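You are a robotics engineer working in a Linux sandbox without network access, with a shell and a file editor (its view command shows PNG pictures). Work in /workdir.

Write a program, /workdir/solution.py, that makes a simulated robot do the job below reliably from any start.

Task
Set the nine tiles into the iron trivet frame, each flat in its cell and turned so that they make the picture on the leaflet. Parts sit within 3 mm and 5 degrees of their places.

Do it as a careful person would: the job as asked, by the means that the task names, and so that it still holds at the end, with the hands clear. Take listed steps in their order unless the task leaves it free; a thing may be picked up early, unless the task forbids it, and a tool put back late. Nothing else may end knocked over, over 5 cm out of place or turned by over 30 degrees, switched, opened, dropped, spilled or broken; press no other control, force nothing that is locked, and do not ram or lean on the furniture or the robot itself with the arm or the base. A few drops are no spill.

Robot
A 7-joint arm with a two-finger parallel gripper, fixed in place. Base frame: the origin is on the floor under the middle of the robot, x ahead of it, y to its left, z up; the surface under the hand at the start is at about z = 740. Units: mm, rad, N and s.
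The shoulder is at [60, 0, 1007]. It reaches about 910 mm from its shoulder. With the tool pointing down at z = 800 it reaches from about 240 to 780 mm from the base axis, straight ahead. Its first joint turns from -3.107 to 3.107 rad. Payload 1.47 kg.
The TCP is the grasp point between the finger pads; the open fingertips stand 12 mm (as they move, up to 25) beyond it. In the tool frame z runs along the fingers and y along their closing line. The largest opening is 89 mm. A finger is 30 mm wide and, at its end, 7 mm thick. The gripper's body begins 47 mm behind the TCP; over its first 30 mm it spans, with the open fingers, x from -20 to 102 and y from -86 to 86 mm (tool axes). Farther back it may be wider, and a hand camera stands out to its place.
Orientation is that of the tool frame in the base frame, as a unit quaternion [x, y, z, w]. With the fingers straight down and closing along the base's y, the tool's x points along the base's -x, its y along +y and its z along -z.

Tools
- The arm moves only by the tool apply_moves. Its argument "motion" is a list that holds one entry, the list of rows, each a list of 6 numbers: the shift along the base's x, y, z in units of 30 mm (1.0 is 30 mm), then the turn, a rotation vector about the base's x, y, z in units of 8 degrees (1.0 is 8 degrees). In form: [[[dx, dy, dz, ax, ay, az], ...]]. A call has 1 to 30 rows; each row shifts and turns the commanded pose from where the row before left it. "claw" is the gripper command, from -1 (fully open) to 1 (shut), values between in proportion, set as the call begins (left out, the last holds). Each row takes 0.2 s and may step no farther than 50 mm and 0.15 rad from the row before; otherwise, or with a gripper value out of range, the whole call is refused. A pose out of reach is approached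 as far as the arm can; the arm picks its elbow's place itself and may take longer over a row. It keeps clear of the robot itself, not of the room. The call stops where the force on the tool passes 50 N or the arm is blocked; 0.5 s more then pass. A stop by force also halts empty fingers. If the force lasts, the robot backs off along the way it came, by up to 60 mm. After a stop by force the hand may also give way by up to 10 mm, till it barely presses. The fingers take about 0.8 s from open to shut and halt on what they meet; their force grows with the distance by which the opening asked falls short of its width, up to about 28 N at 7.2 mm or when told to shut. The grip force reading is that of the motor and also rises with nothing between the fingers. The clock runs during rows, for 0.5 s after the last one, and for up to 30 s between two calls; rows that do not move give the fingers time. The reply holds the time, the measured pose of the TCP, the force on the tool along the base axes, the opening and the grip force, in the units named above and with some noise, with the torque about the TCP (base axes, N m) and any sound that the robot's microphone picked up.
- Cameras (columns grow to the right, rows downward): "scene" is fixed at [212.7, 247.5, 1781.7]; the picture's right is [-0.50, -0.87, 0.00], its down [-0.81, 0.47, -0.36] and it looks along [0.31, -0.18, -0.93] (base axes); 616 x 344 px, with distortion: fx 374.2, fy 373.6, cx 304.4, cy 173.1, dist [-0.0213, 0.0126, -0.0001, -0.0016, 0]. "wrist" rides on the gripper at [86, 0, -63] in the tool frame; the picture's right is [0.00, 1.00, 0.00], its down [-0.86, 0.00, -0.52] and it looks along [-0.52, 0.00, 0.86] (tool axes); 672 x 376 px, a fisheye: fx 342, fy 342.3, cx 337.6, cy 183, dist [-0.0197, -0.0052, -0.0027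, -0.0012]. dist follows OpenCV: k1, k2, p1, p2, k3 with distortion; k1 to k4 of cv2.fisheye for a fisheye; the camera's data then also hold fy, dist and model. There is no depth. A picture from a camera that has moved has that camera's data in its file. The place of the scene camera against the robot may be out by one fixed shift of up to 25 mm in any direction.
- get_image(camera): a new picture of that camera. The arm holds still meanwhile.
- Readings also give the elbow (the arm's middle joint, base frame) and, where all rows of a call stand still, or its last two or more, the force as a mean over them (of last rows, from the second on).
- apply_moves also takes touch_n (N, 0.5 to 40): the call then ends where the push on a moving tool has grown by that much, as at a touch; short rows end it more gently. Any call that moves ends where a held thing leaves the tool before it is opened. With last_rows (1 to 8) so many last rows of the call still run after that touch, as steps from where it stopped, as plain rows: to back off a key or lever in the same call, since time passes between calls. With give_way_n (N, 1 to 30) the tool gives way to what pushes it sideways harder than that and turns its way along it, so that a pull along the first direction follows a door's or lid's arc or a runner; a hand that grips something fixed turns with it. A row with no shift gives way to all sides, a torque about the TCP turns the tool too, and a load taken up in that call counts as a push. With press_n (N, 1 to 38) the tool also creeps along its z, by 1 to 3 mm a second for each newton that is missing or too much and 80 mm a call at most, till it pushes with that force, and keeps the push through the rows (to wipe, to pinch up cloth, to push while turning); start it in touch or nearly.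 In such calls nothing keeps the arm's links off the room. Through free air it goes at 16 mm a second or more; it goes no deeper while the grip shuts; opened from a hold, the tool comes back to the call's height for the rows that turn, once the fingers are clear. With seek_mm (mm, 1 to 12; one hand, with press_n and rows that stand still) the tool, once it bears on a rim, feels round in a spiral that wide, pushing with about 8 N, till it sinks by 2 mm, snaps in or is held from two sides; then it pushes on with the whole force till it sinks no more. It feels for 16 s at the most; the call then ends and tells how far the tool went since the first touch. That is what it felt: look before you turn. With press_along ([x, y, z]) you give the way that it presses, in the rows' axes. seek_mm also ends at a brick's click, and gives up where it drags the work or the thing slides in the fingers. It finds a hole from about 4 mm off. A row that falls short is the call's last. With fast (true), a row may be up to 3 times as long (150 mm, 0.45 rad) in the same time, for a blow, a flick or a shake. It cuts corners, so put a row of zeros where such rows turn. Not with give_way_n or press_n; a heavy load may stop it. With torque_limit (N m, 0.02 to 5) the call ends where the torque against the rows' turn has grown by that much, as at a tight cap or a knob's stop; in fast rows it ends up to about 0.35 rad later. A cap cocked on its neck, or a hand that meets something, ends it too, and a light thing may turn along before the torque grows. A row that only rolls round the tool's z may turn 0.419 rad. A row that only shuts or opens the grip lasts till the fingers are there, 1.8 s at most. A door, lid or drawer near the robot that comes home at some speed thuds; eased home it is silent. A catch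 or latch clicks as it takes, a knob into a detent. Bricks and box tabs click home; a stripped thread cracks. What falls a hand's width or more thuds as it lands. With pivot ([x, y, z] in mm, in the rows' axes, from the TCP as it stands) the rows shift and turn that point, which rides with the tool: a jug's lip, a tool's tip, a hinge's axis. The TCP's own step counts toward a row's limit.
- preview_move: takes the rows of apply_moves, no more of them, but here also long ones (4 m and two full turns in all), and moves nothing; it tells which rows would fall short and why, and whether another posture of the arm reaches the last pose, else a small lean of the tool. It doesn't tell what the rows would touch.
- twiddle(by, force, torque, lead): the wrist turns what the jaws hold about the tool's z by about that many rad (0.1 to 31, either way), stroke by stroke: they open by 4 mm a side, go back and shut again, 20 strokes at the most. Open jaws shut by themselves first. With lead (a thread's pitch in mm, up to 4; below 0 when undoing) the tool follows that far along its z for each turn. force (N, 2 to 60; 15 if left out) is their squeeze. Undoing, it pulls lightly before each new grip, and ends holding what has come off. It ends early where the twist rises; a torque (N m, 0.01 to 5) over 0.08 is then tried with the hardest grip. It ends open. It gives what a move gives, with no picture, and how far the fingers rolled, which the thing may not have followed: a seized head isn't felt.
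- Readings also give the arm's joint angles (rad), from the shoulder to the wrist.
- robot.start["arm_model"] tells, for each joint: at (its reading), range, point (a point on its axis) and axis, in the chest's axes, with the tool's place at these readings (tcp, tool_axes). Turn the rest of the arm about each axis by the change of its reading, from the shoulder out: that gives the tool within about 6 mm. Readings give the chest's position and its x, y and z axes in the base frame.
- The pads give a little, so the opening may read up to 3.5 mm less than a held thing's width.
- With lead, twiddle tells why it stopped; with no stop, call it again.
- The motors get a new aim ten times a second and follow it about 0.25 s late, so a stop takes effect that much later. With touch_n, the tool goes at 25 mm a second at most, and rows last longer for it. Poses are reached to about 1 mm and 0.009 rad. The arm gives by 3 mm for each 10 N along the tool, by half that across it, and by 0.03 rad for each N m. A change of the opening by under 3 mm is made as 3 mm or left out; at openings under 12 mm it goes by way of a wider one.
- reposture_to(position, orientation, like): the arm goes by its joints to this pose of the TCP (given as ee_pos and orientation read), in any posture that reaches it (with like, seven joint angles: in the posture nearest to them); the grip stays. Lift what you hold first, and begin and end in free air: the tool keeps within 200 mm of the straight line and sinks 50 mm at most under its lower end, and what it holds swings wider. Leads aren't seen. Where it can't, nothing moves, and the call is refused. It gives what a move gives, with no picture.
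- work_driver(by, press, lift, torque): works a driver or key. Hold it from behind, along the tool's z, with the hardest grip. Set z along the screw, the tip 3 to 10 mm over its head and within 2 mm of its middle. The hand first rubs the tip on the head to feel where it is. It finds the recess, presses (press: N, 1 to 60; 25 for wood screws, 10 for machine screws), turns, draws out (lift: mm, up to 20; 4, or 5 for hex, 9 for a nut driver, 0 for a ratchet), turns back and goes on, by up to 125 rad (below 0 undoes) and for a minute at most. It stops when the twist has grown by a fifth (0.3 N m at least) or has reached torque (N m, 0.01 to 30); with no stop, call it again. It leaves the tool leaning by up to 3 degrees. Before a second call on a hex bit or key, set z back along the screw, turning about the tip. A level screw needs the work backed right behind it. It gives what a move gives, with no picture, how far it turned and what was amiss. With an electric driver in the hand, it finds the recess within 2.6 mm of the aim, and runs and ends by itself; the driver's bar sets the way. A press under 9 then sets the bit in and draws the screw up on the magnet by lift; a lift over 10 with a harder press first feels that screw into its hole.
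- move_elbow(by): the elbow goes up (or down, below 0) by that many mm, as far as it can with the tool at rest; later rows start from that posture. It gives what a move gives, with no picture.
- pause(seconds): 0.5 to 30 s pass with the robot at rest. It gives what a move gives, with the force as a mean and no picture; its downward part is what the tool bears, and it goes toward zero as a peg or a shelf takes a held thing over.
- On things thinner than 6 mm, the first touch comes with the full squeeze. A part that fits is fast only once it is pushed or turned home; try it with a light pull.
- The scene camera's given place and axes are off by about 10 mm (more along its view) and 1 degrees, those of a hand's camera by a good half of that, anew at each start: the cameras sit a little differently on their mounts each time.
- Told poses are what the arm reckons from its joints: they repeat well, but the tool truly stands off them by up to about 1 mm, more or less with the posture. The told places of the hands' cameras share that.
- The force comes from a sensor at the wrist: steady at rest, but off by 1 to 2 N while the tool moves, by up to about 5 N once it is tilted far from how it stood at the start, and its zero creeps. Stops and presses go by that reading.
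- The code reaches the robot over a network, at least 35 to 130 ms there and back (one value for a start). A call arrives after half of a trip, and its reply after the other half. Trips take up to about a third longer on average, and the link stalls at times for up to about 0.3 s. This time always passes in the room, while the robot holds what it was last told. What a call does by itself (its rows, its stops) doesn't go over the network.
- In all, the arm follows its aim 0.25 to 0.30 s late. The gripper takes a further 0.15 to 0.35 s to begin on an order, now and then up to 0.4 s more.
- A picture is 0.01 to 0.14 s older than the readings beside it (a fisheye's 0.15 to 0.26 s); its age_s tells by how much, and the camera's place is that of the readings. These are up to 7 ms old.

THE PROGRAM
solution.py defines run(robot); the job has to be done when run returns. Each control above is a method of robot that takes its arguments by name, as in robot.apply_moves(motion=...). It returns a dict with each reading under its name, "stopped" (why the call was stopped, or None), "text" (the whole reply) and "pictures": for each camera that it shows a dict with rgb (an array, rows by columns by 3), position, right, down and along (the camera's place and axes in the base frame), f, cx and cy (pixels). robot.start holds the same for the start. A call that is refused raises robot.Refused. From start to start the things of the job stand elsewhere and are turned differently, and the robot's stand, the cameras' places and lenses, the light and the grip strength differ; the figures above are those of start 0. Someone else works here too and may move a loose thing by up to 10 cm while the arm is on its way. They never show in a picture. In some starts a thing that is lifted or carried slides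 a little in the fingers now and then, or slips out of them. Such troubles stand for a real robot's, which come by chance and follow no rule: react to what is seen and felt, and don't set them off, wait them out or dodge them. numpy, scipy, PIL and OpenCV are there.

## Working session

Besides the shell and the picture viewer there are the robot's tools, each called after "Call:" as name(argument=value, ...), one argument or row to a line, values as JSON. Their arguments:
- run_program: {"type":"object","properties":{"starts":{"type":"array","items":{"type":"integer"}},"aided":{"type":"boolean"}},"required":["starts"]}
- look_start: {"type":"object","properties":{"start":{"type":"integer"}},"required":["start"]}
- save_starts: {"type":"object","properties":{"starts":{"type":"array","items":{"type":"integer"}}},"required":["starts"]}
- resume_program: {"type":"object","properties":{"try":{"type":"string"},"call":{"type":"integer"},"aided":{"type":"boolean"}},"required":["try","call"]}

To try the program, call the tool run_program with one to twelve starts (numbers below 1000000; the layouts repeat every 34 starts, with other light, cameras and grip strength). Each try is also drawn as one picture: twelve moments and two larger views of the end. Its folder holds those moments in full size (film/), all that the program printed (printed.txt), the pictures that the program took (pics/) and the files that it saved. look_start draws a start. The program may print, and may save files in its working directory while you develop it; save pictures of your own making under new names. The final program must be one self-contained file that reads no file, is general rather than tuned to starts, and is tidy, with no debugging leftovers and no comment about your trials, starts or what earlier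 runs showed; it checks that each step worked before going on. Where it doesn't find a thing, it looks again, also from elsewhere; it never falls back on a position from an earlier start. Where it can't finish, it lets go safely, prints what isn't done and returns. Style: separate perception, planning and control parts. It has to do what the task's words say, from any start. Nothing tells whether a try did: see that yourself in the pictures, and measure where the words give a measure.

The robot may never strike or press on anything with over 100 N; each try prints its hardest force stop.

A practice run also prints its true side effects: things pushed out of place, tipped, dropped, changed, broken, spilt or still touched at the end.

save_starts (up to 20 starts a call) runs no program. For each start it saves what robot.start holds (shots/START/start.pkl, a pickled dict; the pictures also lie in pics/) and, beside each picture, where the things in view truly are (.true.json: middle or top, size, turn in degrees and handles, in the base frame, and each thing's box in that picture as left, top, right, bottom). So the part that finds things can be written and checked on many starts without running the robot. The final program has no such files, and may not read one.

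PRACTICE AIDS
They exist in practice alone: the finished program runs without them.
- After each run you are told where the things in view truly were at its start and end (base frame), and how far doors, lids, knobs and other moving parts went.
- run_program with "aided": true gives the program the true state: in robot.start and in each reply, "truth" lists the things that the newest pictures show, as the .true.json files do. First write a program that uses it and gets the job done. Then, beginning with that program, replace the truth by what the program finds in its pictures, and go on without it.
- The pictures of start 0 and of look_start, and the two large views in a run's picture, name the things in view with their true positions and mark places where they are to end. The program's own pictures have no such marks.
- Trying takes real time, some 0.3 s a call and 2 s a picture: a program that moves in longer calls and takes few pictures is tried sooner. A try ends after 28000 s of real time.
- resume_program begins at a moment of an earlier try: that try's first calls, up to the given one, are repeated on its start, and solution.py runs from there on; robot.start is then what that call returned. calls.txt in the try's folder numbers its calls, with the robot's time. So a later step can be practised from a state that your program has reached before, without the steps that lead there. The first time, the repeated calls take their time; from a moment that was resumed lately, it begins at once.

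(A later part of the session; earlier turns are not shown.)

Call:
run_program(
  starts=[1,2,3,4,5,6],
)

```text
start 1: the program ran to its end; ended at 327 s after 160 calls; force stops 0; side effects: none; picture: runs/009_start1/film.png
truly, at the start (base frame, mm): sunflower tile middle [432.0, 93.0, 745.0], turned -61.0 degrees; petal tile middle [640.0, -383.0, 745.0], turned -100.0 degrees; petal tile middle [350.0, -132.0, 745.0], turned -21.0 degrees; petal tile middle [539.0, -257.0, 745.0], turned 97.0 degrees; petal tile middle [494.0, 175.0, 745.0], turned 102.0 degrees; leaf tile middle [611.0, 84.0, 745.0], turned -45.0 degrees; leaf tile middle [494.0, -334.0, 745.0], turned 174.0 degrees; leaf tile middle [346.0, -370.0, 745.0], turned -68.0 degrees; leaf tile middle [360.0, -240.0, 745.0], turned 75.0 degrees; iron trivet frame middle [555.0, -100.0, 751.0], turned -90.0 degrees
truly, at the end (base frame, mm): sunflower tile middle [556.0, -101.0, 763.0], turned -90.0 degrees; petal tile middle [611.0, -100.0, 763.0], turned -90.0 degrees; petal tile middle [556.0, -45.0, 763.0], turned 0.0 degrees; petal tile middle [500.0, -100.0, 763.0], turned 90.0 degrees; petal tile middle [556.0, -156.0, 763.0], turned 180.0 degrees; leaf tile middle [610.0, -45.0, 763.0], turned -90.0 degrees; leaf tile middle [610.0, -155.0, 763.0], turned 180.0 degrees; leaf tile middle [500.0, -44.0, 763.0], turned 0.0 degrees; leaf tile middle [500.0, -155.0, 763.0], turned 90.0 degrees; iron trivet frame middle [555.0, -100.0, 751.0], turned -90.0 degrees
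Trouble: stopped in row 11: the held thing left the tool; the commanded pose is now the measured one
Trouble: stopped in row 3: the held thing left the tool; the commanded pose is now the measured one
All nine tiles lie in their cells.

start 2: the program ran to its end; ended at 744 s after 455 calls; force stops 0; side effects: none; picture: runs/009_start2/film.png
truly, at the start (base frame, mm): sunflower tile middle [460.0, 252.0, 745.0], turned -75.0 degrees; petal tile middle [514.0, -369.0, 745.0], turned -65.0 degrees; petal tile middle [602.0, 91.0, 745.0], turned 32.0 degrees; petal tile middle [532.0, -251.0, 745.0], turned -98.0 degrees; petal tile middle [615.0, 260.0, 745.0], turned 74.0 degrees; leaf tile middle [400.0, 117.0, 745.0], turned -6.0 degrees; leaf tile middle [635.0, -285.0, 745.0], turned -90.0 degrees; leaf tile middle [474.0, -487.0, 745.0], turned 116.0 degrees; leaf tile middle [631.0, -396.0, 745.0], turned 122.0 degrees; iron trivet frame middle [555.0, -100.0, 751.0], turned -90.0 degrees
truly, at the end (base frame, mm): sunflower tile middle [555.0, -100.0, 763.0], turned -90.0 degrees; petal tile middle [554.0, -155.0, 763.0], turned -180.0 degrees; petal tile middle [655.0, 43.0, 745.0], turned 29.0 degrees; petal tile middle [532.0, -251.0, 745.0], turned -98.0 degrees; petal tile middle [555.0, -45.0, 763.0], turned 0.0 degrees; leaf tile middle [400.0, 117.0, 745.0], turned -6.0 degrees; leaf tile middle [635.0, -285.0, 745.0], turned -90.0 degrees; leaf tile middle [474.0, -487.0, 745.0], turned 116.0 degrees; leaf tile middle [631.0, -396.0, 745.0], turned 122.0 degrees; iron trivet frame middle [555.0, -100.0, 751.0], turned -90.0 degrees; leaflet middle [808.0, -117.0, 873.0], turned -85.0 degrees
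 meet the table where they should
Trouble: the fingers didn't meet the table where they should
Trouble: the fingers didn't meet the table where they should
Trouble: the fingers didn't meet the table where they should
Trouble: the fingers didn't meet the table where they should
Trouble: the fingers didn't meet the table where they should
Trouble: the fingers didn't meet the table where they should
Trouble: the fingers didn't meet the table where they should
Trouble: the fingers didn't meet the table where they should
Trouble: the fingers didn't meet the table where they should
Trouble: the fingers didn't meet the table where they should
Trouble: the fingers didn't meet the table where they should
Trouble: the fingers didn't meet the table where they should
Trouble: the fingers didn't meet the table where they should
Trouble: the fingers didn't meet the table where they should
Trouble: the fingers didn't meet the table where they should
Trouble: the fingers didn't meet the table where they should
Trouble: the fingers didn't meet the table where they should
Trouble: the fingers didn't meet the table where they should
Trouble: the fingers didn't meet the table where they should
Trouble: the fingers didn't meet the table where they should
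Trouble: the fingers didn't meet the table where they should
Trouble: the fingers didn't meet the table where they should
Trouble: the fingers didn't meet the table where they should
Trouble: the fingers didn't meet the table where they should
Trouble: the fingers didn't meet the table where they should
Trouble: the fingers didn't meet the table where they should
Trouble: the fingers didn't meet the table where they should
Trouble: the fingers didn't meet the table where they should
Trouble: the fingers didn't meet the table where they should
Trouble: the fingers didn't meet the table where they should
Trouble: the fingers didn't meet the table where they should
Trouble: the fingers didn't meet the table where they should
Trouble: the fingers didn't meet the table where they should
Trouble: the fingers didn't meet the table where they should
Trouble: the fingers didn't meet the table where they should
Trouble: the fingers didn't meet the table where they should
Trouble: the fingers didn't meet the table where they should
Giving up: too many steps went wrong
Not done: leaf tile in cell (-1, -1), petal tile in cell (-1, 0), leaf tile in cell (-1, 1), leaf tile in cell (1, -1), petal tile in cell (1, 0), leaf tile in cell (1, 1)

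start 3: the program ran to its end; ended at 806 s after 348 calls; force stops 0; side effects: none; picture: runs/009_start3/film.png
truly, at the start (base frame, mm): sunflower tile middle [581.0, 311.0, 745.0], turned 115.0 degrees; petal tile middle [601.0, -209.0, 745.0], turned -22.0 degrees; petal tile middle [595.0, 165.0, 745.0], turned 138.0 degrees; petal tile middle [453.0, -234.0, 745.0], turned -15.0 degrees; petal tile middle [786.0, 169.0, 745.0], turned 160.0 degrees; leaf tile middle [683.0, 229.0, 745.0], turned -153.0 degrees; leaf tile middle [484.0, -44.0, 745.0], turned -162.0 degrees; leaf tile middle [597.0, -462.0, 745.0], turned -32.0 degrees; leaf tile middle [684.0, -222.0, 745.0], turned 55.0 degrees; iron trivet frame middle [655.0, 0.0, 751.0], turned -90.0 degrees
truly, at the end (base frame, mm): sunflower tile middle [656.0, 0.0, 763.0], turned 90.0 degrees; petal tile middle [656.0, 56.0, 763.0], turned 0.0 degrees; petal tile middle [656.0, -56.0, 763.0], turned -180.0 degrees; petal tile middle [600.0, 0.0, 763.0], turned 90.0 degrees; petal tile middle [711.0, -1.0, 763.0], turned -90.0 degrees; leaf tile middle [710.0, 55.0, 763.0], turned -91.0 degrees; leaf tile middle [600.0, -55.0, 763.0], turned 90.0 degrees; leaf tile middle [599.0, 56.0, 763.0], turned 0.0 degrees; leaf tile middle [709.0, -55.0, 763.0], turned -180.0 degrees; iron trivet frame middle [655.0, 0.0, 751.0], turned -90.0 degrees
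Trouble: stopped in row 4: the held thing left the tool; the commanded pose is now the measured one
Trouble: stopped in row 5: the held thing left the tool; the commanded pose is now the measured one
Trouble: the arm fell short
Trouble: the arm fell short
Trouble: the arm fell short
Trouble: the fingers missed the tile
Trouble: the arm fell short
Trouble: the fingers missed the tile
Trouble: the arm fell short
Trouble: the fingers missed the tile
Trouble: the arm fell short
Trouble: the fingers missed the tile
Trouble: the arm fell short
Trouble: the fingers missed the tile
Trouble: the arm fell short
Trouble: the fingers missed the tile
Trouble: the arm fell short
Trouble: the fingers missed the tile
Trouble: the arm fell short
Giving up: what is needed can't be found or reached
Not done: leaf tile in cell (1, -1)

start 4: the program ran to its end; ended at 399 s after 179 calls; force stops 0; side effects: none; picture: runs/009_start4/film.png
truly, at the start (base frame, mm): sunflower tile middle [657.0, 166.0, 745.0], turned 56.0 degrees; petal tile middle [803.0, -264.0, 745.0], turned 154.0 degrees; petal tile middle [623.0, 360.0, 745.0], turned -149.0 degrees; petal tile middle [489.0, -80.0, 745.0], turned -53.0 degrees; petal tile middle [716.0, 267.0, 745.0], turned 92.0 degrees; leaf tile middle [420.0, 136.0, 745.0], turned 133.0 degrees; leaf tile middle [668.0, -157.0, 745.0], turned -176.0 degrees; leaf tile middle [672.0, -272.0, 745.0], turned 110.0 degrees; leaf tile middle [529.0, -278.0, 745.0], turned 108.0 degrees
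truly, at the end (base frame, mm): sunflower tile middle [706.0, 0.0, 763.0], turned 90.0 degrees; petal tile middle [705.0, -56.0, 763.0], turned -179.0 degrees; petal tile middle [761.0, -1.0, 763.0], turned -90.0 degrees; petal tile middle [706.0, 55.0, 763.0], turned 0.0 degrees; petal tile middle [650.0, -1.0, 763.0], turned 90.0 degrees; leaf tile middle [650.0, 55.0, 763.0], turned -1.0 degrees; leaf tile middle [760.0, -55.0, 763.0], turned -179.0 degrees; leaf tile middle [650.0, -54.0, 763.0], turned 90.0 degrees; leaf tile middle [760.0, 55.0, 763.0], turned -90.0 degrees; iron trivet frame middle [705.0, 0.0, 751.0], turned -90.0 degrees
Trouble: stopped in row 15: the held thing left the tool; the commanded pose is now the measured one
All nine tiles lie in their cells.

start 5: the program ran to its end; ended at 341 s after 155 calls; force stops 0; side effects: none; picture: runs/009_start5/film.png
truly, at the start (base frame, mm): sunflower tile middle [425.0, 172.0, 745.0], turned 135.0 degrees; petal tile middle [694.0, -322.0, 745.0], turned 163.0 degrees; petal tile middle [576.0, 397.0, 745.0], turned 96.0 degrees; petal tile middle [364.0, 34.0, 745.0], turned 130.0 degrees; petal tile middle [322.0, 255.0, 745.0], turned -77.0 degrees; leaf tile middle [590.0, 167.0, 745.0], turned 145.0 degrees; leaf tile middle [630.0, -210.0, 745.0], turned 87.0 degrees; leaf tile middle [472.0, -181.0, 745.0], turned -67.0 degrees; leaf tile middle [587.0, -451.0, 745.0], turned 178.0 degrees; iron trivet frame middle [555.0, 0.0, 751.0], turned -90.0 degrees
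truly, at the end (base frame, mm): sunflower tile middle [556.0, -1.0, 763.0], turned 180.0 degrees; petal tile middle [555.0, -55.0, 763.0], turned 180.0 degrees; petal tile middle [611.0, 0.0, 763.0], turned -90.0 degrees; petal tile middle [500.0, 0.0, 763.0], turned 90.0 degrees; petal tile middle [555.0, 55.0, 763.0], turned 0.0 degrees; leaf tile middle [610.0, 55.0, 763.0], turned -91.0 degrees; leaf tile middle [611.0, -55.0, 763.0], turned -180.0 degrees; leaf tile middle [500.0, -56.0, 763.0], turned 90.0 degrees; leaf tile middle [500.0, 55.0, 763.0], turned 0.0 degrees; iron trivet frame middle [555.0, 0.0, 751.0], turned -90.0 degrees
All nine tiles lie in their cells.

start 6: the program ran to its end; ended at 715 s after 325 calls; force stops 0; side effects: none; picture: runs/009_start6/film.png
truly, at the start (base frame, mm): sunflower tile middle [520.0, 303.0, 745.0], turned -79.0 degrees; petal tile middle [386.0, -289.0, 745.0], turned -74.0 degrees; petal tile middle [488.0, 74.0, 745.0], turned -39.0 degrees; petal tile middle [697.0, -208.0, 745.0], turned -155.0 degrees; petal tile middle [720.0, 156.0, 745.0], turned 106.0 degrees; leaf tile middle [624.0, 280.0, 745.0], turned 79.0 degrees; leaf tile middle [484.0, -43.0, 745.0], turned -121.0 degrees; leaf tile middle [571.0, -211.0, 745.0], turned 107.0 degrees; leaf tile middle [571.0, -396.0, 745.0], turned 40.0 degrees
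truly, at the end (base frame, mm): sunflower tile middle [655.0, -51.0, 763.0], turned -90.0 degrees; petal tile middle [711.0, -51.0, 763.0], turned -90.0 degrees; petal tile middle [656.0, 5.0, 763.0], turned 0.0 degrees; petal tile middle [656.0, -106.0, 763.0], turned 180.0 degrees; petal tile middle [600.0, -50.0, 763.0], turned 90.0 degrees; leaf tile middle [710.0, 5.0, 763.0], turned -90.0 degrees; leaf tile middle [599.0, 5.0, 763.0], turned 0.0 degrees; leaf tile middle [600.0, -105.0, 763.0], turned 90.0 degrees; leaf tile middle [711.0, -104.0, 763.0], turned 180.0 degrees; iron trivet frame middle [655.0, -50.0, 751.0], turned -90.0 degrees
Trouble: the arm fell short
Trouble: the arm fell short
Trouble: the arm fell short
Trouble: the fingers missed the tile
Trouble: the arm fell short
Trouble: the fingers missed the tile
Trouble: the arm fell short
Trouble: the fingers missed the tile
Trouble: the arm fell short
Trouble: the fingers missed the tile
Trouble: the arm fell short
Trouble: the fingers missed the tile
Trouble: the arm fell short
Trouble: the fingers missed the tile
Trouble: the arm fell short
Trouble: the fingers missed the tile
Trouble: the arm fell short
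Trouble: the fingers missed the tile
Trouble: the arm fell short
Trouble: the fingers missed the tile
Trouble: the arm fell short
Giving up: what is needed can't be found or reached
Not done: leaf tile in cell (1, -1)
```

```bash
cd /workdir; cat > dev/lg.sh <<'EOF'
#!/bin/bash
# lg.sh run pattern before after
grep -n "" runs/$1/log.txt | sed "s/stopped in row \([0-9]*\): the force on the tool changed.*/TOUCH row \1/; s/; the commanded pose is now.*//; s/{'claw': \(-\?[0-9]\.[0-9]\{1,2\}\)[0-9]*}/claw \1/" | grep -m${5:-1} -B$3 -A$4 -- "$2" | cut -c1-${W:-210}
EOF
chmod +x dev/lg.sh; dev/lg.sh 009_start2 "TROUBLE" 14 12; echo; dev/lg.sh 009_start6 NUDGE 12 26
```

```text
45:  down at 0.5
46:   move 2 claw -0.32 to [ 555.2 -100.7  786.9] 0.3 0.0 err [ 0.4 -0.   0. ] [ 0.  0. -0.] q [ 0.3   0.44 -0.52  2.09  0.34  0.69 -0.44] o 59.2 F [0.0, -0.2, 0.3] t 79.2 
47:   move 7 {} to [ 555.3 -100.7  831.9] 0.3 0.0 err [-0.2 -0.1 -0.6] [ 0.  0. -0.] q [ 0.33  0.35 -0.56  2.07  0.26  0.78 -0.39] o 59.2 F [-0.2, -0.2, 0.4] t 81.2 
48:  picture 13
49:  frame fit [-0.24 -0.    0.3 ] [-0.06 -0.02  0.09] [73. 30.] 103
50:  CHECK (0, 0) 0.96 [ 0.  -0.1 -0.2] 0.1 0.2 True
51:PLAN petal [600.9  90.2 751. ] 122.3 0.0 grip [ 0.   0.  18.7] 0.0 0.0 (0, 1) cost 0.6
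52:   move 21 claw -0.48 to [600.9  90.2 814.7] 122.3 0.0 err [-0.2 -0.1  0.8] [-0.1  0.1 -0. ] q [ 0.26  0.45 -0.1   1.9   0.06  0.79 -2.01] o 65.9 F [0.0, -0.2, 0.4] t 86.8 
53:  picture 14
54:  seen [('petal', '[601.6  91.9 751.1] 122.5 0.2', 0.98)]
55:   move 15 {'touch_n': 3.0} to [601.6  91.9 756.3] 122.5 0.0 err [-0.2 -0.1  3.3] [ 0.   0.  -0.3] q [ 0.24  0.56 -0.08  1.91  0.06  0.67 -2.01] o 65.9 F [0.1, -0.1, 0.7] t 91.9 TOUCH row 15
56:  table at -0.7
57:   move 2 {} to [601.6  91.9 769. ] 122.5 0.0 err [-0.1 -0.1 -0.3] [-0.1  0.1 -0.3] q [ 0.24  0.54 -0.08  1.91  0.06  0.69 -2.01] o 65.9 F [-0.2, -0.2, 0.2] t 92.9 
58:   move 2 claw 1.0 to [601.6  91.8 768.9] 122.5 0.0 err [ 0. -0. -0.] [-0.1  0.1 -0.3] q [ 0.24  0.54 -0.08  1.91  0.06  0.69 -2.01] o 0.0 F [-0.1, -0.3, 0.3] t 94.7 
59:TROUBLE the fingers missed the tile
60:   move 2 claw -0.48 to [601.6  91.8 768.9] 122.5 0.0 err [ 0.1 -0.  -0. ] [-0.1  0.1 -0.3] q [ 0.24  0.54 -0.08  1.91  0.06  0.69 -2.01] o 65.7 F [0.0, -0.2, 0.2] t 96.5 
61:   move 4 {} to [601.6  91.8 816. ] 122.5 0.0 err [-0.4 -0.1  1. ] [-0.1 -0.1 -0.3] q [ 0.24  0.45 -0.08  1.9   0.04  0.8  -2.  ] o 65.7 F [0.2, -0.1, 0.3] t 97.9 
62:   move 6 claw -0.48 to [601.5  91.8 906. ] 122.5 0.0 err [-0.5  0.5  0.3] [-0.1  0.1 -0.3] q [ 0.24  0.32 -0.07  1.81  0.02  1.01 -1.98] o 65.7 F [0.1, 0.1, 0.0] t 99.8 
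63:  picture 15
64:  seen [('petal', '[654.7  43.7 750.4] 119.5 0.4', 0.99)]
65:PLAN petal [ 529.6 -251.4  751. ] -8.1 0.0 grip [ 0.   0.  18.7] 0.0 0.0 (0, -1) cost 0.7
66:   move 22 claw -0.48 to [ 529.6 -251.4  814.7] -8.1 0.0 err [-1.1 -0.3  0.1] [ 0.1  0.1 -0.1] q [ 0.01  0.47 -0.55  1.96  0.33  0.8  -0.58] o 65.7 F [-0.1, 0.2, 0.3] t 106.5 
67:  picture 16
68:  seen [('petal', '[ 530.5 -249.8  750.8] -7.9 0.2', 0.99)]
69:   move 15 {'touch_n': 3.0} to [ 530.5 -249.8  756.3] -7.9 0.0 err [-0.3 -0.8 12.5] [0.2 0.1 0.3] q [-0.03  0.56 -0.48  1.97  0.39  0.71 -0.63] o 65.9 F [-0.3, 0.3, 1.2] t 109.9 TOUCH row 8
70:  table at 8.5
71:TROUBLE the fingers didn't meet the table where they should

199:   move 4 {} to [ 570.  -395.9  814.7] -139.5 0.0 err [0.2 0.  0.1] [ 0.1  0.  -0.1] q [-0.07  1.01 -0.95  1.33  0.83  1.21  1.36] o 50.0 F [-0.2, 0.2, -1.0] t 258.0 
200:   move 24 {} to [ 709.4 -104.7  814.7] 0.4 0.0 err [-0.4  0.9 -0.1] [-0.1  0.1  0.1] q [ 0.18  0.88 -0.52  1.29  0.44  1.09 -0.39] o 50.0 F [0.0, 0.3, -1.0] t 263.4 
201:  picture 36
202:  held 0.96 [-0.9 -1.3  1. ] 0.7 0.5 tilt [0.29 0.36 0.7 ]
203:  frame fit [ 3.42 -0.6  -0.3 ] [-0.01  0.04  0.01] [34. 14.] 53
204:   move 15 {'touch_n': 3.0} to [ 714.2 -106.2  784.4] -0.3 0.2 err [-0.   0.2  7.2] [-0. -0.  0.] q [ 0.18  0.94 -0.53  1.26  0.48  1.07 -0.4 ] o 50.0 F [-0.1, 0.4, 0.4] t 266.6 TOUCH row 11
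205:  down at 5.2
206:   move 2 claw -0.32 to [ 714.2 -106.2  791.6] -0.3 0.2 err [-0.   0.2  0. ] [-0. -0.  0.] q [ 0.18  0.94 -0.53  1.26  0.48  1.07 -0.4 ] o 59.2 F [0.0, 0.3, -0.3] t 267.9 
207:   move 7 {} to [ 714.2 -106.1  836.6] -0.3 0.2 err [-0.4  0.1 -0.2] [-0. -0.  0.] q [ 0.18  0.88 -0.54  1.23  0.45  1.15 -0.38] o 59.2 F [0.1, 0.1, -0.3] t 269.9 
208:  picture 37
209:  frame fit [-0.3  -0.25 -0.19] [-0.02  0.05  0.06] [59. 14.] 87
210:  CHECK (1, -1) 0.99 [0.1 2.7 2.6] -0.1 6.0 False
211:NUDGE (1, -1) [0.1 2.7 2.5] -0.1 6.0
212:   move 1 claw 0.54 to [ 712.2 -104.8  831.6] 0.4 0.0 err [-0.1  0.8  0.3] [-0.1  0.1 -0.1] q [ 0.18  0.87 -0.54  1.25  0.44  1.13 -0.39] o 20.0 F [-0.2, 0.3, -0.1] t 271.4 
213:   move 18 {'touch_n': 3.0} to [ 712.2 -104.8  790.6] 0.4 0.0 err [-0.1  0.2  6.9] [-0.1  0.1 -0.1] q [ 0.18  0.92 -0.52  1.27  0.46  1.07 -0.4 ] o 20.0 F [-0.3, 0.1, 0.5] t 275.0 TOUCH row 13
214:   move 12 {'press_n': 5.0} to [ 709.4 -104.7  797.5] 0.5 0.0 err [ 0.8  0.  -3.9] [-0.1 -0.3 -0.1] q [ 0.18  0.91 -0.51  1.3   0.46  1.04 -0.4 ] o 20.0 F [1.5, -0.4, 4.7] t 277.9 
215:   move 2 {} to [ 710.2 -104.7  808.6] 0.3 0.4 err [-1.5 -0.1 -3.3] [0.1 0.2 0.1] q [ 0.18  0.89 -0.52  1.3   0.45  1.06 -0.4 ] o 20.0 F [0.1, 0.2, -0.5] t 278.9 
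216:TROUBLE the arm fell short
217:   move 2 claw -0.48 to [ 710.2 -104.7  805.3] 0.3 0.4 err [-1.3  0.  -0.4] [0.1 0.2 0. ] q [ 0.18  0.89 -0.52  1.3   0.45  1.07 -0.4 ] o 66.0 F [-0.1, 0.2, -0.4] t 280.5 
218:   move 1 {} to [ 709.9 -104.7  816. ] 0.3 0.4 err [-1.   0.4 -0.9] [0.1 0.3 0.1] q [ 0.18  0.88 -0.52  1.29  0.44  1.09 -0.39] o 65.6 F [-0.1, 0.3, -0.9] t 281.3 
219:   move 6 claw -0.48 to [ 709.6 -104.6  906. ] 0.3 0.4 err [-0.8  0.1 -0.1] [0.1 0.2 0.1] q [ 0.17  0.78 -0.54  1.18  0.39  1.28 -0.35] o 66.0 F [0.0, 0.0, -0.4] t 283.1 
220:  picture 38
221:  seen [('leaf', '[707.3   5.7 767.4] 0.7 0.5', 1.0), ('petal', '[709.1 -49.3 768.2] 0.4 0.1', 1.0), ('petal', '[598.5 -50.4 768.3] -179.5 0.5', 1.0), ('petal', '[653.5   5.  768.2] 90.5 0.1', 1.0), ('petal
222:NUDGE (1, -1) [ 0.6 -1.  -0.9] 0.0 0.0
223:   move 3 claw 0.54 to [ 708.4 -105.3  828.2] 0.4 0.0 err [-0.2  0.1  0.1] [-0.1  0.5 -0.1] q [ 0.18  0.87 -0.52  1.27  0.44  1.12 -0.39] o 20.4 F [-0.2, 0.2, -0.5] t 285.7 
224:   move 18 {'touch_n': 3.0} to [ 708.4 -105.3  787.2] 0.4 0.0 err [0.3 0.1 6.5] [-0.1  0.5 -0.1] q [ 0.17  0.91 -0.5   1.29  0.45  1.06 -0.39] o 20.4 F [-0.3, 0.7, 0.2] t 289.8 TOUCH row 15
225:   move 11 {'press_n': 5.0} to [ 709.4 -104.7  793.7] 0.4 0.0 err [ 1.5  0.1 -0.1] [-0.1 -0.   0. ] q [ 0.17  0.91 -0.5   1.29  0.45  1.05 -0.39] o 20.0 F [1.1, 0.4, 4.1] t 292.6 
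226:   move 2 {} to [ 710.9 -104.6  808.6] 0.5 0.1 err [-1.6 -0.4 -4.4] [0. 0. 0.] q [ 0.17  0.89 -0.5   1.3   0.44  1.06 -0.39] o 20.4 F [-0.1, 0.3, -0.2] t 293.6 
227:TROUBLE the arm fell short
228:   move 2 claw -0.48 to [ 710.9 -104.6  804.2] 0.5 0.1 err [-1.4  0.3  0.8] [-0.   0.3 -0. ] q [ 0.17  0.9  -0.5   1.28  0.44  1.08 -0.39] o 65.6 F [-0.3, 0.1, -0.4] t 295.2 
229:   move 1 {} to [ 710.6 -104.5  816. ] 0.5 0.1 err [-1.6  0.4 -0.4] [-0.   0.3 -0. ] q [ 0.17  0.88 -0.5   1.28  0.43  1.1  -0.38] o 65.6 F [-0.2, 0.1, -0.5] t 296.0 
230:   move 6 claw -0.48 to [ 710.1 -104.4  906. ] 0.5 0.1 err [-1.   0.4  0. ] [-0.   0.3 -0. ] q [ 0.16  0.79 -0.52  1.16  0.37  1.29 -0.35] o 65.6 F [0.0, 0.1, -0.5] t 297.8 
231:  picture 39
232:  seen [('leaf', '[707.3   5.7 767.6] 0.6 0.4', 1.0), ('petal', '[709.1 -49.2 768.4] 0.4 0.3', 1.0), ('petal', '[653.3   5.2 767.9] 90.6 0.3', 1.0), ('petal', '[ 654.4 -105.7  768.3] -89.4 0.2', 0.99), ('le
233:NUDGE (1, -1) [ 0.5 -0.1 -0.8] 0.1 0.0
234:   move 3 claw 0.54 to [ 709.3 -105.2  828.2] 0.4 0.0 err [-0.5 -0.2  0.3] [-0.   0.3 -0.1] q [ 0.15  0.86 -0.48  1.27  0.4   1.12 -0.37] o 20.4 F [0.0, 0.2, -0.3] t 299.6 
235:   move 18 {'touch_n': 3.0} to [ 709.3 -105.2  787.2] 0.4 0.0 err [-0.1  0.2  6.4] [-0.1  0.3  0. ] q [ 0.16  0.91 -0.49  1.29  0.44  1.05 -0.39] o 20.4 F [0.1, 0.2, -0.2] t 303.5 TOUCH row 14
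236:   move 11 {'press_n': 5.0} to [ 709.4 -104.7  793.6] 0.4 0.0 err [ 0.7 -0.7 -0.1] [-0.1  0.1 -0. ] q [ 0.16  0.91 -0.49  1.29  0.44  1.05 -0.39] o 20.4 F [-0.8, -0.2, 4.6] t 306.3 
237:   move 2 {} to [ 710.1 -105.4  808.5] 0.3 0.2 err [-2.2 -0.4 -4.1] [ 0.5  0.5 -0. ] q [ 0.16  0.89 -0.49  1.28  0.43  1.08 -0.39] o 20.4 F [-0.4, 0.0, -0.7] t 307.4 
```

```bash
cd /workdir && wc -l parts/*.py && cat parts/0_head.py parts/1_perception.py
```

```text
  175 parts/0_head.py
  305 parts/1_perception.py
  213 parts/2_frame.py
  292 parts/3_planning.py
   94 parts/4_control.py
  355 parts/5_job.py
 1434 total
"""Set the nine tiles into the trivet frame so that they make the leaflet's picture.

Parts: geometry, perception, planning, control and the job itself.
Lengths are in mm and angles in rad; a pose is a 4 x 4 matrix in the base frame.
"""
import itertools
from collections import Counter
from dataclasses import dataclass, field

import cv2
import numpy as np
from scipy.optimize import least_squares
from scipy.spatial.transform import Rotation
import pickle, time, traceback #DEBUG
LOG = globals().get('LOG') or open('log.txt', 'w', buffering=1) #DEBUG
np.set_printoptions(precision=2, suppress=True, linewidth=170) #DEBUG
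def brief(pose): return '%s %.1f %.1f' % (pose[:3, 3].round(1), np.degrees(yaw_of(pose)), np.degrees(tilt_of(pose))) #DEBUG

# =============================================================================
# Geometry
# =============================================================================

QUARTER = np.pi / 2
TABLE_Z = 740.0

# A tile's pose is that of the middle of its face, z up, x toward a blue border.
TILE_HALF = 25.0
TILE_THICKNESS = 11.0

# The frame's pose is that of its middle at the height of the rim.
FRAME_HALF = 90.5
FRAME_HEIGHT = 23.0
FRAME_WALL = 8.2
SCROLL_REACH = 107.0
SCROLL_HALF_WIDTH = 22.0
CELL_PITCH = 55.0
CELL_DEPTH = 5.0
CELLS = list(itertools.product((-1, 0, 1), repeat=2))

# The kinds of tile in the order of the leaflet's steps: middle, sides, corners.
KINDS = ("sunflower", "petal", "leaf")

# The leaflet stands like a tent. Its pose is that of the middle of its front foot, x to its back.
LEAFLET_HALF_WIDTH = 210.0
LEAFLET_DEPTH = 193.0
LEAFLET_HEIGHT = 265.0

# The tool's x points to the camera's side, its y along the closing line, its z along the fingers.
FULL_OPENING = 88.8
FINGER_HALF_WIDTH = 15.0
FINGER_THICKNESS = 7.0
SHOULDER = np.array([60.0, 0.0, 1007.0])


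def make_pose(position, rotation=np.eye(3)):
    pose = np.eye(4)
    pose[:3, :3] = rotation
    pose[:3, 3] = position
    return pose


def turn(rotation_vector):
    return cv2.Rodrigues(np.asarray(rotation_vector, float))[0]


def turn_vector(rotation):
    return Rotation.from_matrix(rotation).as_rotvec()


def flat_pose(x, y, z, yaw=0.0):
    return make_pose([x, y, z], turn([0, 0, yaw]))


def small_pose(step):
    """The pose for a shift and a rotation vector, given as six numbers."""
    return make_pose(step[:3], turn(step[3:6]))


def shifted(pose, shift):
    return make_pose(pose[:3, 3] + shift, pose[:3, :3])


def at_height(pose, z):
    return shifted(pose, [0, 0, z - pose[2, 3]])


def invert(pose):
    return make_pose(-pose[:3, :3].T @ pose[:3, 3], pose[:3, :3].T)


def transform(pose, points):
    return np.asarray(points) @ pose[:3, :3].T + pose[:3, 3]


def yaw_of(pose):
    return np.arctan2(pose[1, 0], pose[0, 0])


def tilt_of(pose):
    return np.arccos(min(1.0, abs(pose[2, 2])))


def levelled(pose):
    return flat_pose(*pose[:3, 3], yaw_of(pose))


def bearing_of(pose):
    """The direction in which a pose lies, seen from the shoulder."""
    return np.arctan2(pose[1, 3] - SHOULDER[1], pose[0, 3] - SHOULDER[0])


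def wrap(angle, period=2 * np.pi):
    return (angle + period / 2) % period - period / 2


def spacing(a, b):
    """The level distance between two poses."""
    return np.linalg.norm(a[:2, 3] - b[:2, 3])


def mismatch(a, b):
    """The distance and the angle between two poses."""
    return np.linalg.norm(a[:3, 3] - b[:3, 3]), np.linalg.norm(turn_vector(a[:3, :3].T @ b[:3, :3]))


def lattice(*axes):
    return np.array(list(itertools.product(*axes)), float)


def fingertip_reach(opening):
    """How far the fingertips stand beyond the TCP: the fingers swing on an arc."""
    return np.interp(opening, [0, 31, 50, 56, 62, 71, 89], [24.8, 25.2, 23.2, 22.3, 21.3, 19.1, 12.7])




def seat_pose(frame, cell):
    """How a tile lies in a cell to make the leaflet's picture: the blue borders run round the outside."""
    yaw = np.arctan2(cell[1], cell[0]) - (QUARTER / 2 if kind_for(cell) == "leaf" else 0)
    return frame @ flat_pose(*CELL_PITCH * np.array(cell), TILE_THICKNESS - CELL_DEPTH, yaw)


def kind_for(cell):
    return KINDS[abs(cell[0]) + abs(cell[1])]


def box_surface(x, y, z, step):
    """Points on the faces of a box that spans these three ranges."""
    ticks = [np.linspace(low, high, int(np.ceil(abs(high - low) / step)) + 1) for low, high in (x, y, z)]
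    points = lattice(*ticks)
    return points[np.any([np.isin(points[:, axis], ticks[axis][[0, -1]]) for axis in range(3)], axis=0)]


@dataclass
class Solid:
    """A convex body, given by the outward normals of its faces and their distances from its pose."""
    pose: np.ndarray
    normals: np.ndarray
    offsets: np.ndarray

    def distance(self, points):
        """How far the nearest point is outside (at least), or below nought inside."""
        heights = transform(invert(self.pose), points) @ self.normals.T - self.offsets
        return float(heights.max(1).min())


def slab(pose, half_x, half_y, depth):
    """A box with the pose in the middle of its top."""
    return Solid(pose, np.vstack([np.eye(3), -np.eye(3)]), np.array([half_x, half_y, 0, half_x, half_y, depth]))


def leaflet_solid(pose):
    rise, run = np.array([LEAFLET_HEIGHT, LEAFLET_DEPTH / 2]) / np.hypot(LEAFLET_HEIGHT, LEAFLET_DEPTH / 2)
    return Solid(pose, np.array([[-rise, 0, run], [rise, 0, run], [0, 1, 0], [0, -1, 0], [0, 0, 1]]),
                 np.array([0, rise * LEAFLET_DEPTH, LEAFLET_HALF_WIDTH, LEAFLET_HALF_WIDTH, LEAFLET_HEIGHT]))
# =============================================================================
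# Perception
# =============================================================================

WHITE, NAVY, SKY = (232, 222, 196), (36, 54, 130), (88, 134, 200)
GREEN, RED, AMBER = (52, 116, 50), (190, 58, 30), (236, 160, 24)
PATTERN_HALF = 22.5
PATTERN_STEP = 0.5


def lens(base, tip, half_width):
    """The outline of a pointed leaf."""
    base, tip = np.array(base, float), np.array(tip, float)
    along = np.linspace(0, 1, 60)[:, None]
    across = (tip - base)[::-1] * [-1, 1] / np.linalg.norm(tip - base)
    spine = base + along * (tip - base)
    bulge = half_width * np.sin(np.pi * along ** 1.24) * across
    return np.vstack([spine + bulge, (spine - bulge)[::-1]])


def compass(count):
    """That many unit vectors, evenly spread."""
    angles = np.linspace(0, 2 * np.pi, count, endpoint=False)
    return np.column_stack([np.cos(angles), np.sin(angles)])


def glaze(kind):
    """The ground colour of a kind of tile and the shapes that are painted on it, in order."""
    border = np.array([[18.6, -30], [30, -30], [30, 30], [18.6, 30]])
    circle = compass(90)
    if kind == "petal":
        side = lens((-27.83, 8.28), (4.93, 18.48), 6.56)
        return WHITE, [(NAVY, border), (SKY, side), (SKY, side * [1, -1]),
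                       (NAVY, lens((-28.44, 0), (16.02, 0), 11.43)),
                       (WHITE, lens((-22.08, 0), (4.6, 0), 4.7)),
                       (AMBER, lens((-15.13, 0), (-0.48, 0), 2.06))]
    if kind == "leaf":
        side = lens((-11.58, -24.18), (16.44, -4.43), 5.57)
        return WHITE, [(NAVY, border), (NAVY, border[:, ::-1]), (GREEN, side), (GREEN, side[:, ::-1]),
                       (GREEN, lens((-24.49, -24.49), (15.08, 15.08), 8.16)),
                       (WHITE, lens((-17.18, -17.18), (8.43, 8.43), 1.41)),
                       (RED, 4.38 * circle - 21.42)]
    rays = [(RED, lens(6.61 * way, 23.87 * way, 3.93)) for way in compass(12)]
    return AMBER, rays + [(WHITE, 9.61 * circle), (NAVY, 6.56 * circle), (AMBER, 2.65 * circle)]


def paint(kind, step):
    """The face of a tile as an image with pixels of that size: columns along x, rows along y."""
    fine, (ground, shapes) = 20, glaze(kind)
    image = np.full((int(2 * PATTERN_HALF * fine),) * 2 + (3,), ground, np.uint8)
    for colour, outline in shapes:
        corners = np.round(((outline + PATTERN_HALF) * fine - 0.5) * 16).astype(np.int32)
        cv2.fillPoly(image, [corners], colour, shift=4)
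    size = round(2 * PATTERN_HALF / step)
    return cv2.resize(image.astype(np.float32), (size, size), interpolation=cv2.INTER_AREA)


def plane_grid(half, step):
    """The points of a square image that lies in the plane z = 0."""
    ticks = np.arange(step / 2 - half, half, step)
    x, y = np.meshgrid(ticks, ticks)
    return np.stack([x, y, np.zeros_like(x)], -1)


def blur(image, sigma):
    return cv2.GaussianBlur(image, (0, 0), sigma, borderType=cv2.BORDER_REFLECT)


SEARCH_STEP = 3.0
SURE_SCORE = 0.72
FACE_GRID = plane_grid(PATTERN_HALF, PATTERN_STEP)
FACE_CORNERS = lattice([-18, 18], [-18, 18], [0])
PATTERNS = {kind: paint(kind, PATTERN_STEP) for kind in KINDS}


def contrasts(image):
    """A coarse image with its contrast evened out, so that shade and glare matter little."""
    detail = blur(image, 0.6) - blur(image, 2.5)
    return detail / np.sqrt(blur((detail ** 2).sum(-1), 2.5) + 40)[..., None]


THUMBNAILS = {kind: contrasts(paint(kind, SEARCH_STEP)) for kind in KINDS}


@dataclass(eq=False)
class Tile:
    kind: str
    pose: np.ndarray
    score: float = 0.0

    def corners(self, margin=0.0):
        side = [-TILE_HALF - margin, TILE_HALF + margin]
        return transform(self.pose, lattice(side, side, [-TILE_THICKNESS - margin, margin]))

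    def pose_like(self, other):
        """Its pose; for the sunflower, which looks the same after a quarter turn, the one nearest to `other`."""
        quarters = round(wrap(yaw_of(other) - yaw_of(self.pose)) / QUARTER) if self.kind == "sunflower" else 0
        return self.pose @ flat_pose(0, 0, 0, quarters * QUARTER)

    def lies_like(self, kind, pose, distance, angle):
        off, turned = mismatch(self.pose_like(pose), pose)
        return self.kind == kind and off < distance and turned < angle


def seated_tiles(frame, cells):
    return [Tile(kind_for(cell), seat_pose(frame, cell)) for cell in cells]


class View:
    """A picture of the wrist camera, with the tool's pose and the opening at that moment."""

    def __init__(self, picture, tool, opening, mount):
        self.lens = {key: picture[key] for key in ("f", "fy", "cx", "cy", "dist")}
        self.rgb = np.asarray(picture["rgb"], np.float32)
        axes = np.column_stack([picture["right"], picture["down"], picture["along"]])
        self.told = make_pose(picture["position"], Rotation.from_matrix(axes).as_matrix())
        self.tool, self.opening = tool, opening
        self.set_mount(mount)

    def set_mount(self, mount):
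        """Take the camera to sit that far off its told pose, and mark the pixels that show the table."""
        self.pose = self.told @ mount
        rows, columns = np.indices(self.rgb.shape[:2])
        radius = np.hypot(columns - self.lens["cx"], rows - self.lens["cy"])
        self.usable = (radius < 1.01 * self.lens["f"]).astype(np.uint8)
        self.usable[[0, -1]] = self.usable[:, [0, -1]] = 0
        inner, tip = self.opening / 2, fingertip_reach(self.opening)
        for side in (-1, 1):
            finger = lattice([-16, 16], side * np.array([inner, inner + 9]), [tip + 1, tip - 50])
            knuckle = lattice([-16, 18], side * np.array([inner, inner + 20]), [tip - 42, tip - 60])
            self.cover(self.usable, transform(self.tool, finger))
            self.cover(self.usable, transform(self.tool, knuckle))

    def cover(self, mask, corners):
        """Clear the part of the mask where a convex body shows."""
        pixels = self.project(corners)
        if np.abs(pixels).max() < 1000:
            cv2.fillConvexPoly(mask, cv2.convexHull(np.round(pixels).astype(np.int32)), 0)

    def project(self, points, camera=None):
        x, y, z = np.moveaxis(transform(invert(self.pose if camera is None else camera), points), -1, 0)
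        radius = np.hypot(x, y) + 1e-9
        angle = np.minimum(np.arctan2(radius, z), 1.5)
        scale = angle * np.polyval([*self.lens["dist"][::-1], 1], angle ** 2) / radius
        return np.stack([self.lens["f"] * scale * x + self.lens["cx"],
                         self.lens["fy"] * scale * y + self.lens["cy"]], -1)

    def sample(self, points, mask=None):
        """The colours at a two-dimensional array of points, and which of them are in sight."""
        pixels = self.project(points).astype(np.float32)
        colours = cv2.remap(self.rgb, pixels, None, cv2.INTER_LINEAR, borderMode=cv2.BORDER_REPLICATE)
        seen = cv2.remap(self.usable if mask is None else mask, pixels, None, cv2.INTER_NEAREST)
        return colours, seen > 0

    def pixel_size(self, point):
        """How many mm of a level surface one pixel spans at that point."""
        ray = self.pose[:3, 3] - point
        return np.linalg.norm(ray) ** 1.5 / abs(ray[2]) ** 0.5 / self.lens["f"]


# ---- Tiles ------------------------------------------------------------------

def band_pass(image, sigma):
    """The detail of a face image, without its grain and its light and shade; colour counts less."""
    image = image @ np.float32([[0.30, 0.25, -0.08], [0.59, -0.21, -0.17], [0.11, -0.04, 0.25]])
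    return blur(image, sigma / PATTERN_STEP) - blur(image, (3 + 2 * sigma) / PATTERN_STEP)


def fit_tile(view, kind, pose, free, sigmas=(2.0, 1.0, 0.4)):
    """Move a tile's pose till its pattern lies on the picture.

    With `free` all six freedoms are fitted, else only those within the face's plane.
    """
    x, y = FACE_GRID[..., 0], FACE_GRID[..., 1]
    softness = 0.7 * view.pixel_size(pose[:3, 3]) / PATTERN_STEP
    freedoms = list(range(6)) if free else [0, 1, 5]
    score = 0.0
    for sigma in sigmas:
        pattern = band_pass(blur(PATTERNS[kind], softness), sigma)
        for _ in range(8):
            colours, seen = view.sample(transform(pose, FACE_GRID))
            if seen.mean() < 0.6:
                return Tile(kind, pose, 0.0)
            weight = np.clip(2 * blur(seen.astype(np.float32), 3) - 1, 0, 1)[..., None]
            detail = band_pass(colours, sigma) * weight
            model = pattern * weight
            model = model * np.sqrt((detail ** 2).sum((0, 1)) / (model ** 2).sum((0, 1)))
            overlap, power, energy = (blur((a * b).sum(-1), 4 / PATTERN_STEP) for a, b in
                                      ((detail, model), (model, model), (detail, detail)))
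            score = float(np.mean(overlap / np.sqrt(power * energy + 1e-6)))
            model = model * np.maximum(overlap / (power + 1e-6), 0)[..., None]
            slope_y, slope_x = np.gradient((model + detail) / 2, PATTERN_STEP, axis=(0, 1))
            eye = invert(pose)[:3, :3] @ view.pose[:3, 3] + invert(pose)[:3, 3]
            slope_z = (slope_x * (x - eye[0])[..., None] + slope_y * (y - eye[1])[..., None]) / eye[2]
            x3, y3 = x[..., None], y[..., None]
            slopes = np.stack([slope_x, slope_y, slope_z, slope_z * y3, -slope_z * x3,
                               slope_y * x3 - slope_x * y3], -1)
            error = detail - model
            unrest = blur((error ** 2).sum(-1), 2 / PATTERN_STEP)
            trust = (1 / np.sqrt(unrest + np.median(unrest) + 1e-3))[..., None]
            jacobian = (slopes * trust[..., None]).reshape(-1, 6)[:, freedoms]
            normal = jacobian.T @ jacobian
            step = np.zeros(6)
            step[freedoms] = -np.linalg.solve(normal + np.diag(1e-4 * np.diag(normal) + 1e-6),
                                              jacobian.T @ (error * trust).ravel())
            size = np.abs(step * [1, 1, 1, 25, 25, 25]).max()
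            pose = pose @ small_pose(step * min(1.0, 4.0 / (size + 1e-9)))
            if size < 0.05 * sigma:
                break
    return Tile(kind, pose, score)


def guess_tiles(view, middle, half, kinds=KINDS):
    """Likely tiles in a level square round `middle`, by correlation at all turns; the best first."""
    grid = plane_grid(half, SEARCH_STEP)
    guesses = []
    for yaw in np.arange(0, QUARTER - 0.01, QUARTER / 9):
        plane = flat_pose(*middle, yaw)
        colours, seen = view.sample(transform(plane, grid))
        image = contrasts(colours)
        size = len(THUMBNAILS["leaf"])
        in_sight = cv2.matchTemplate(seen.astype(np.float32), np.ones((size, size), np.float32),
                                     cv2.TM_CCORR) > 0.7 * size ** 2
        for kind in kinds:
            for quarters in range(1 if kind == "sunflower" else 4):
                thumbnail = np.ascontiguousarray(np.rot90(THUMBNAILS[kind], -quarters))
                match = cv2.matchTemplate(image, thumbnail, cv2.TM_CCOEFF_NORMED) * in_sight
                peaks = (match > 0.35) & (match == cv2.dilate(match, np.ones((9, 9))))
                for row, column in zip(*np.nonzero(peaks)):
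                    place = grid[row, column, :2] + PATTERN_HALF - SEARCH_STEP / 2
                    guesses.append(Tile(kind, plane @ flat_pose(*place, 0, quarters * QUARTER), match[row, column]))
    return sorted(guesses, key=lambda tile: -tile.score)


def distinct(tiles, apart=25.0):
    """The best tile of each group that stand for the same one."""
    kept = []
    for tile in sorted(tiles, key=lambda tile: -tile.score):
        if all(spacing(tile.pose, other.pose) > apart for other in kept):
            kept.append(tile)
    return kept




def square_up(view, pose):
    """A sunflower's rays repeat every 30 degrees: take the turn with which its corners are amber."""
    def amber(candidate):
        colours, seen = view.sample(transform(candidate, lattice([-21, 21], [-21, 21], [0]))[None])
        return np.mean(seen * (colours[..., 1] - colours[..., 2]) / (colours.sum(-1) + 20))

    return max((pose @ flat_pose(0, 0, 0, twelfths * np.pi / 6) for twelfths in (0, -1, 1)), key=amber)


def over_frame(point, frame, margin=0.0):
    return np.abs(transform(invert(frame), point)[:2]).max() < FRAME_HALF + margin


def find_tiles(view, middle, half, frame=None, leaflet=None, free=False):
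    """The tiles that show in a level square round `middle`; those over the frame lie at its height."""
    eye, found = view.pose[:3, 3], []
    for guess in distinct(guess_tiles(view, middle, half))[:16]:
        pose, ray = guess.pose, guess.pose[:3, 3] - eye
        if guess.score < 0.45:
            break
        if leaflet is not None and leaflet_solid(leaflet).distance(eye + np.linspace(0, 1, 99)[:, None] * ray) < 0:
            continue
        if frame is not None:
            raised = eye + ray * (frame[2, 3] + TILE_THICKNESS - CELL_DEPTH - eye[2]) / ray[2]
            if over_frame(raised, frame):
                pose = make_pose(raised, pose[:3, :3])
        tile = fit_tile(view, guess.kind, pose, False, (2.0, 1.0))
        if tile.kind == "sunflower":
            tile = fit_tile(view, tile.kind, square_up(view, tile.pose), False, (1.0,))
        if free:
            tile = fit_tile(view, tile.kind, tile.pose, True)
        if tile.score > SURE_SCORE:
            found.append(tile)
    return distinct(found, 15.0)


def steadied(tile):
    """The tile without the slight tilt that is only the fit's noise."""
    on_table = abs(tile.pose[2, 3] - TABLE_Z - TILE_THICKNESS) < 4.5 and tilt_of(tile.pose) < 0.12
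    if on_table:
        return Tile(tile.kind, at_height(levelled(tile.pose), TABLE_Z + TILE_THICKNESS), tile.score)
    return Tile(tile.kind, levelled(tile.pose), tile.score) if tilt_of(tile.pose) < 0.03 else tile


def find_held_tile(view, kind, expected):
    """The tile between the fingers, which may have slid from where it is expected, or None."""
    tile = fit_tile(view, kind, expected, True, (3.0, 2.0, 1.0, 0.4))
    if tile.score < 0.9:
        guesses = guess_tiles(view, expected[:3, 3], 60, [kind])[:3]
        tile = max([tile] + [fit_tile(view, kind, guess.pose_like(expected), True, (3.0, 2.0, 1.0, 0.4))
                             for guess in guesses], key=lambda candidate: candidate.score)
    print('  held %.2f' % tile.score, brief(invert(expected) @ tile.pose), 'tilt', np.degrees(turn_vector((invert(expected) @ tile.pose)[:3, :3])), file=LOG) #DEBUG
    return steadied(tile) if tile.score > SURE_SCORE and tile.lies_like(kind, expected, 30, 0.9) else None


def is_seated(tile, seat):
    """Whether all corners of a tile's face are where they are when it lies flat in its cell."""
    square = lattice([-TILE_HALF, TILE_HALF], [-TILE_HALF, TILE_HALF], [0])
    off = transform(invert(seat) @ tile.pose_like(seat), square) - square
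    return np.abs(off[:, :2]).max() < 2.0 and off[:, 2].max() < 2.0
```

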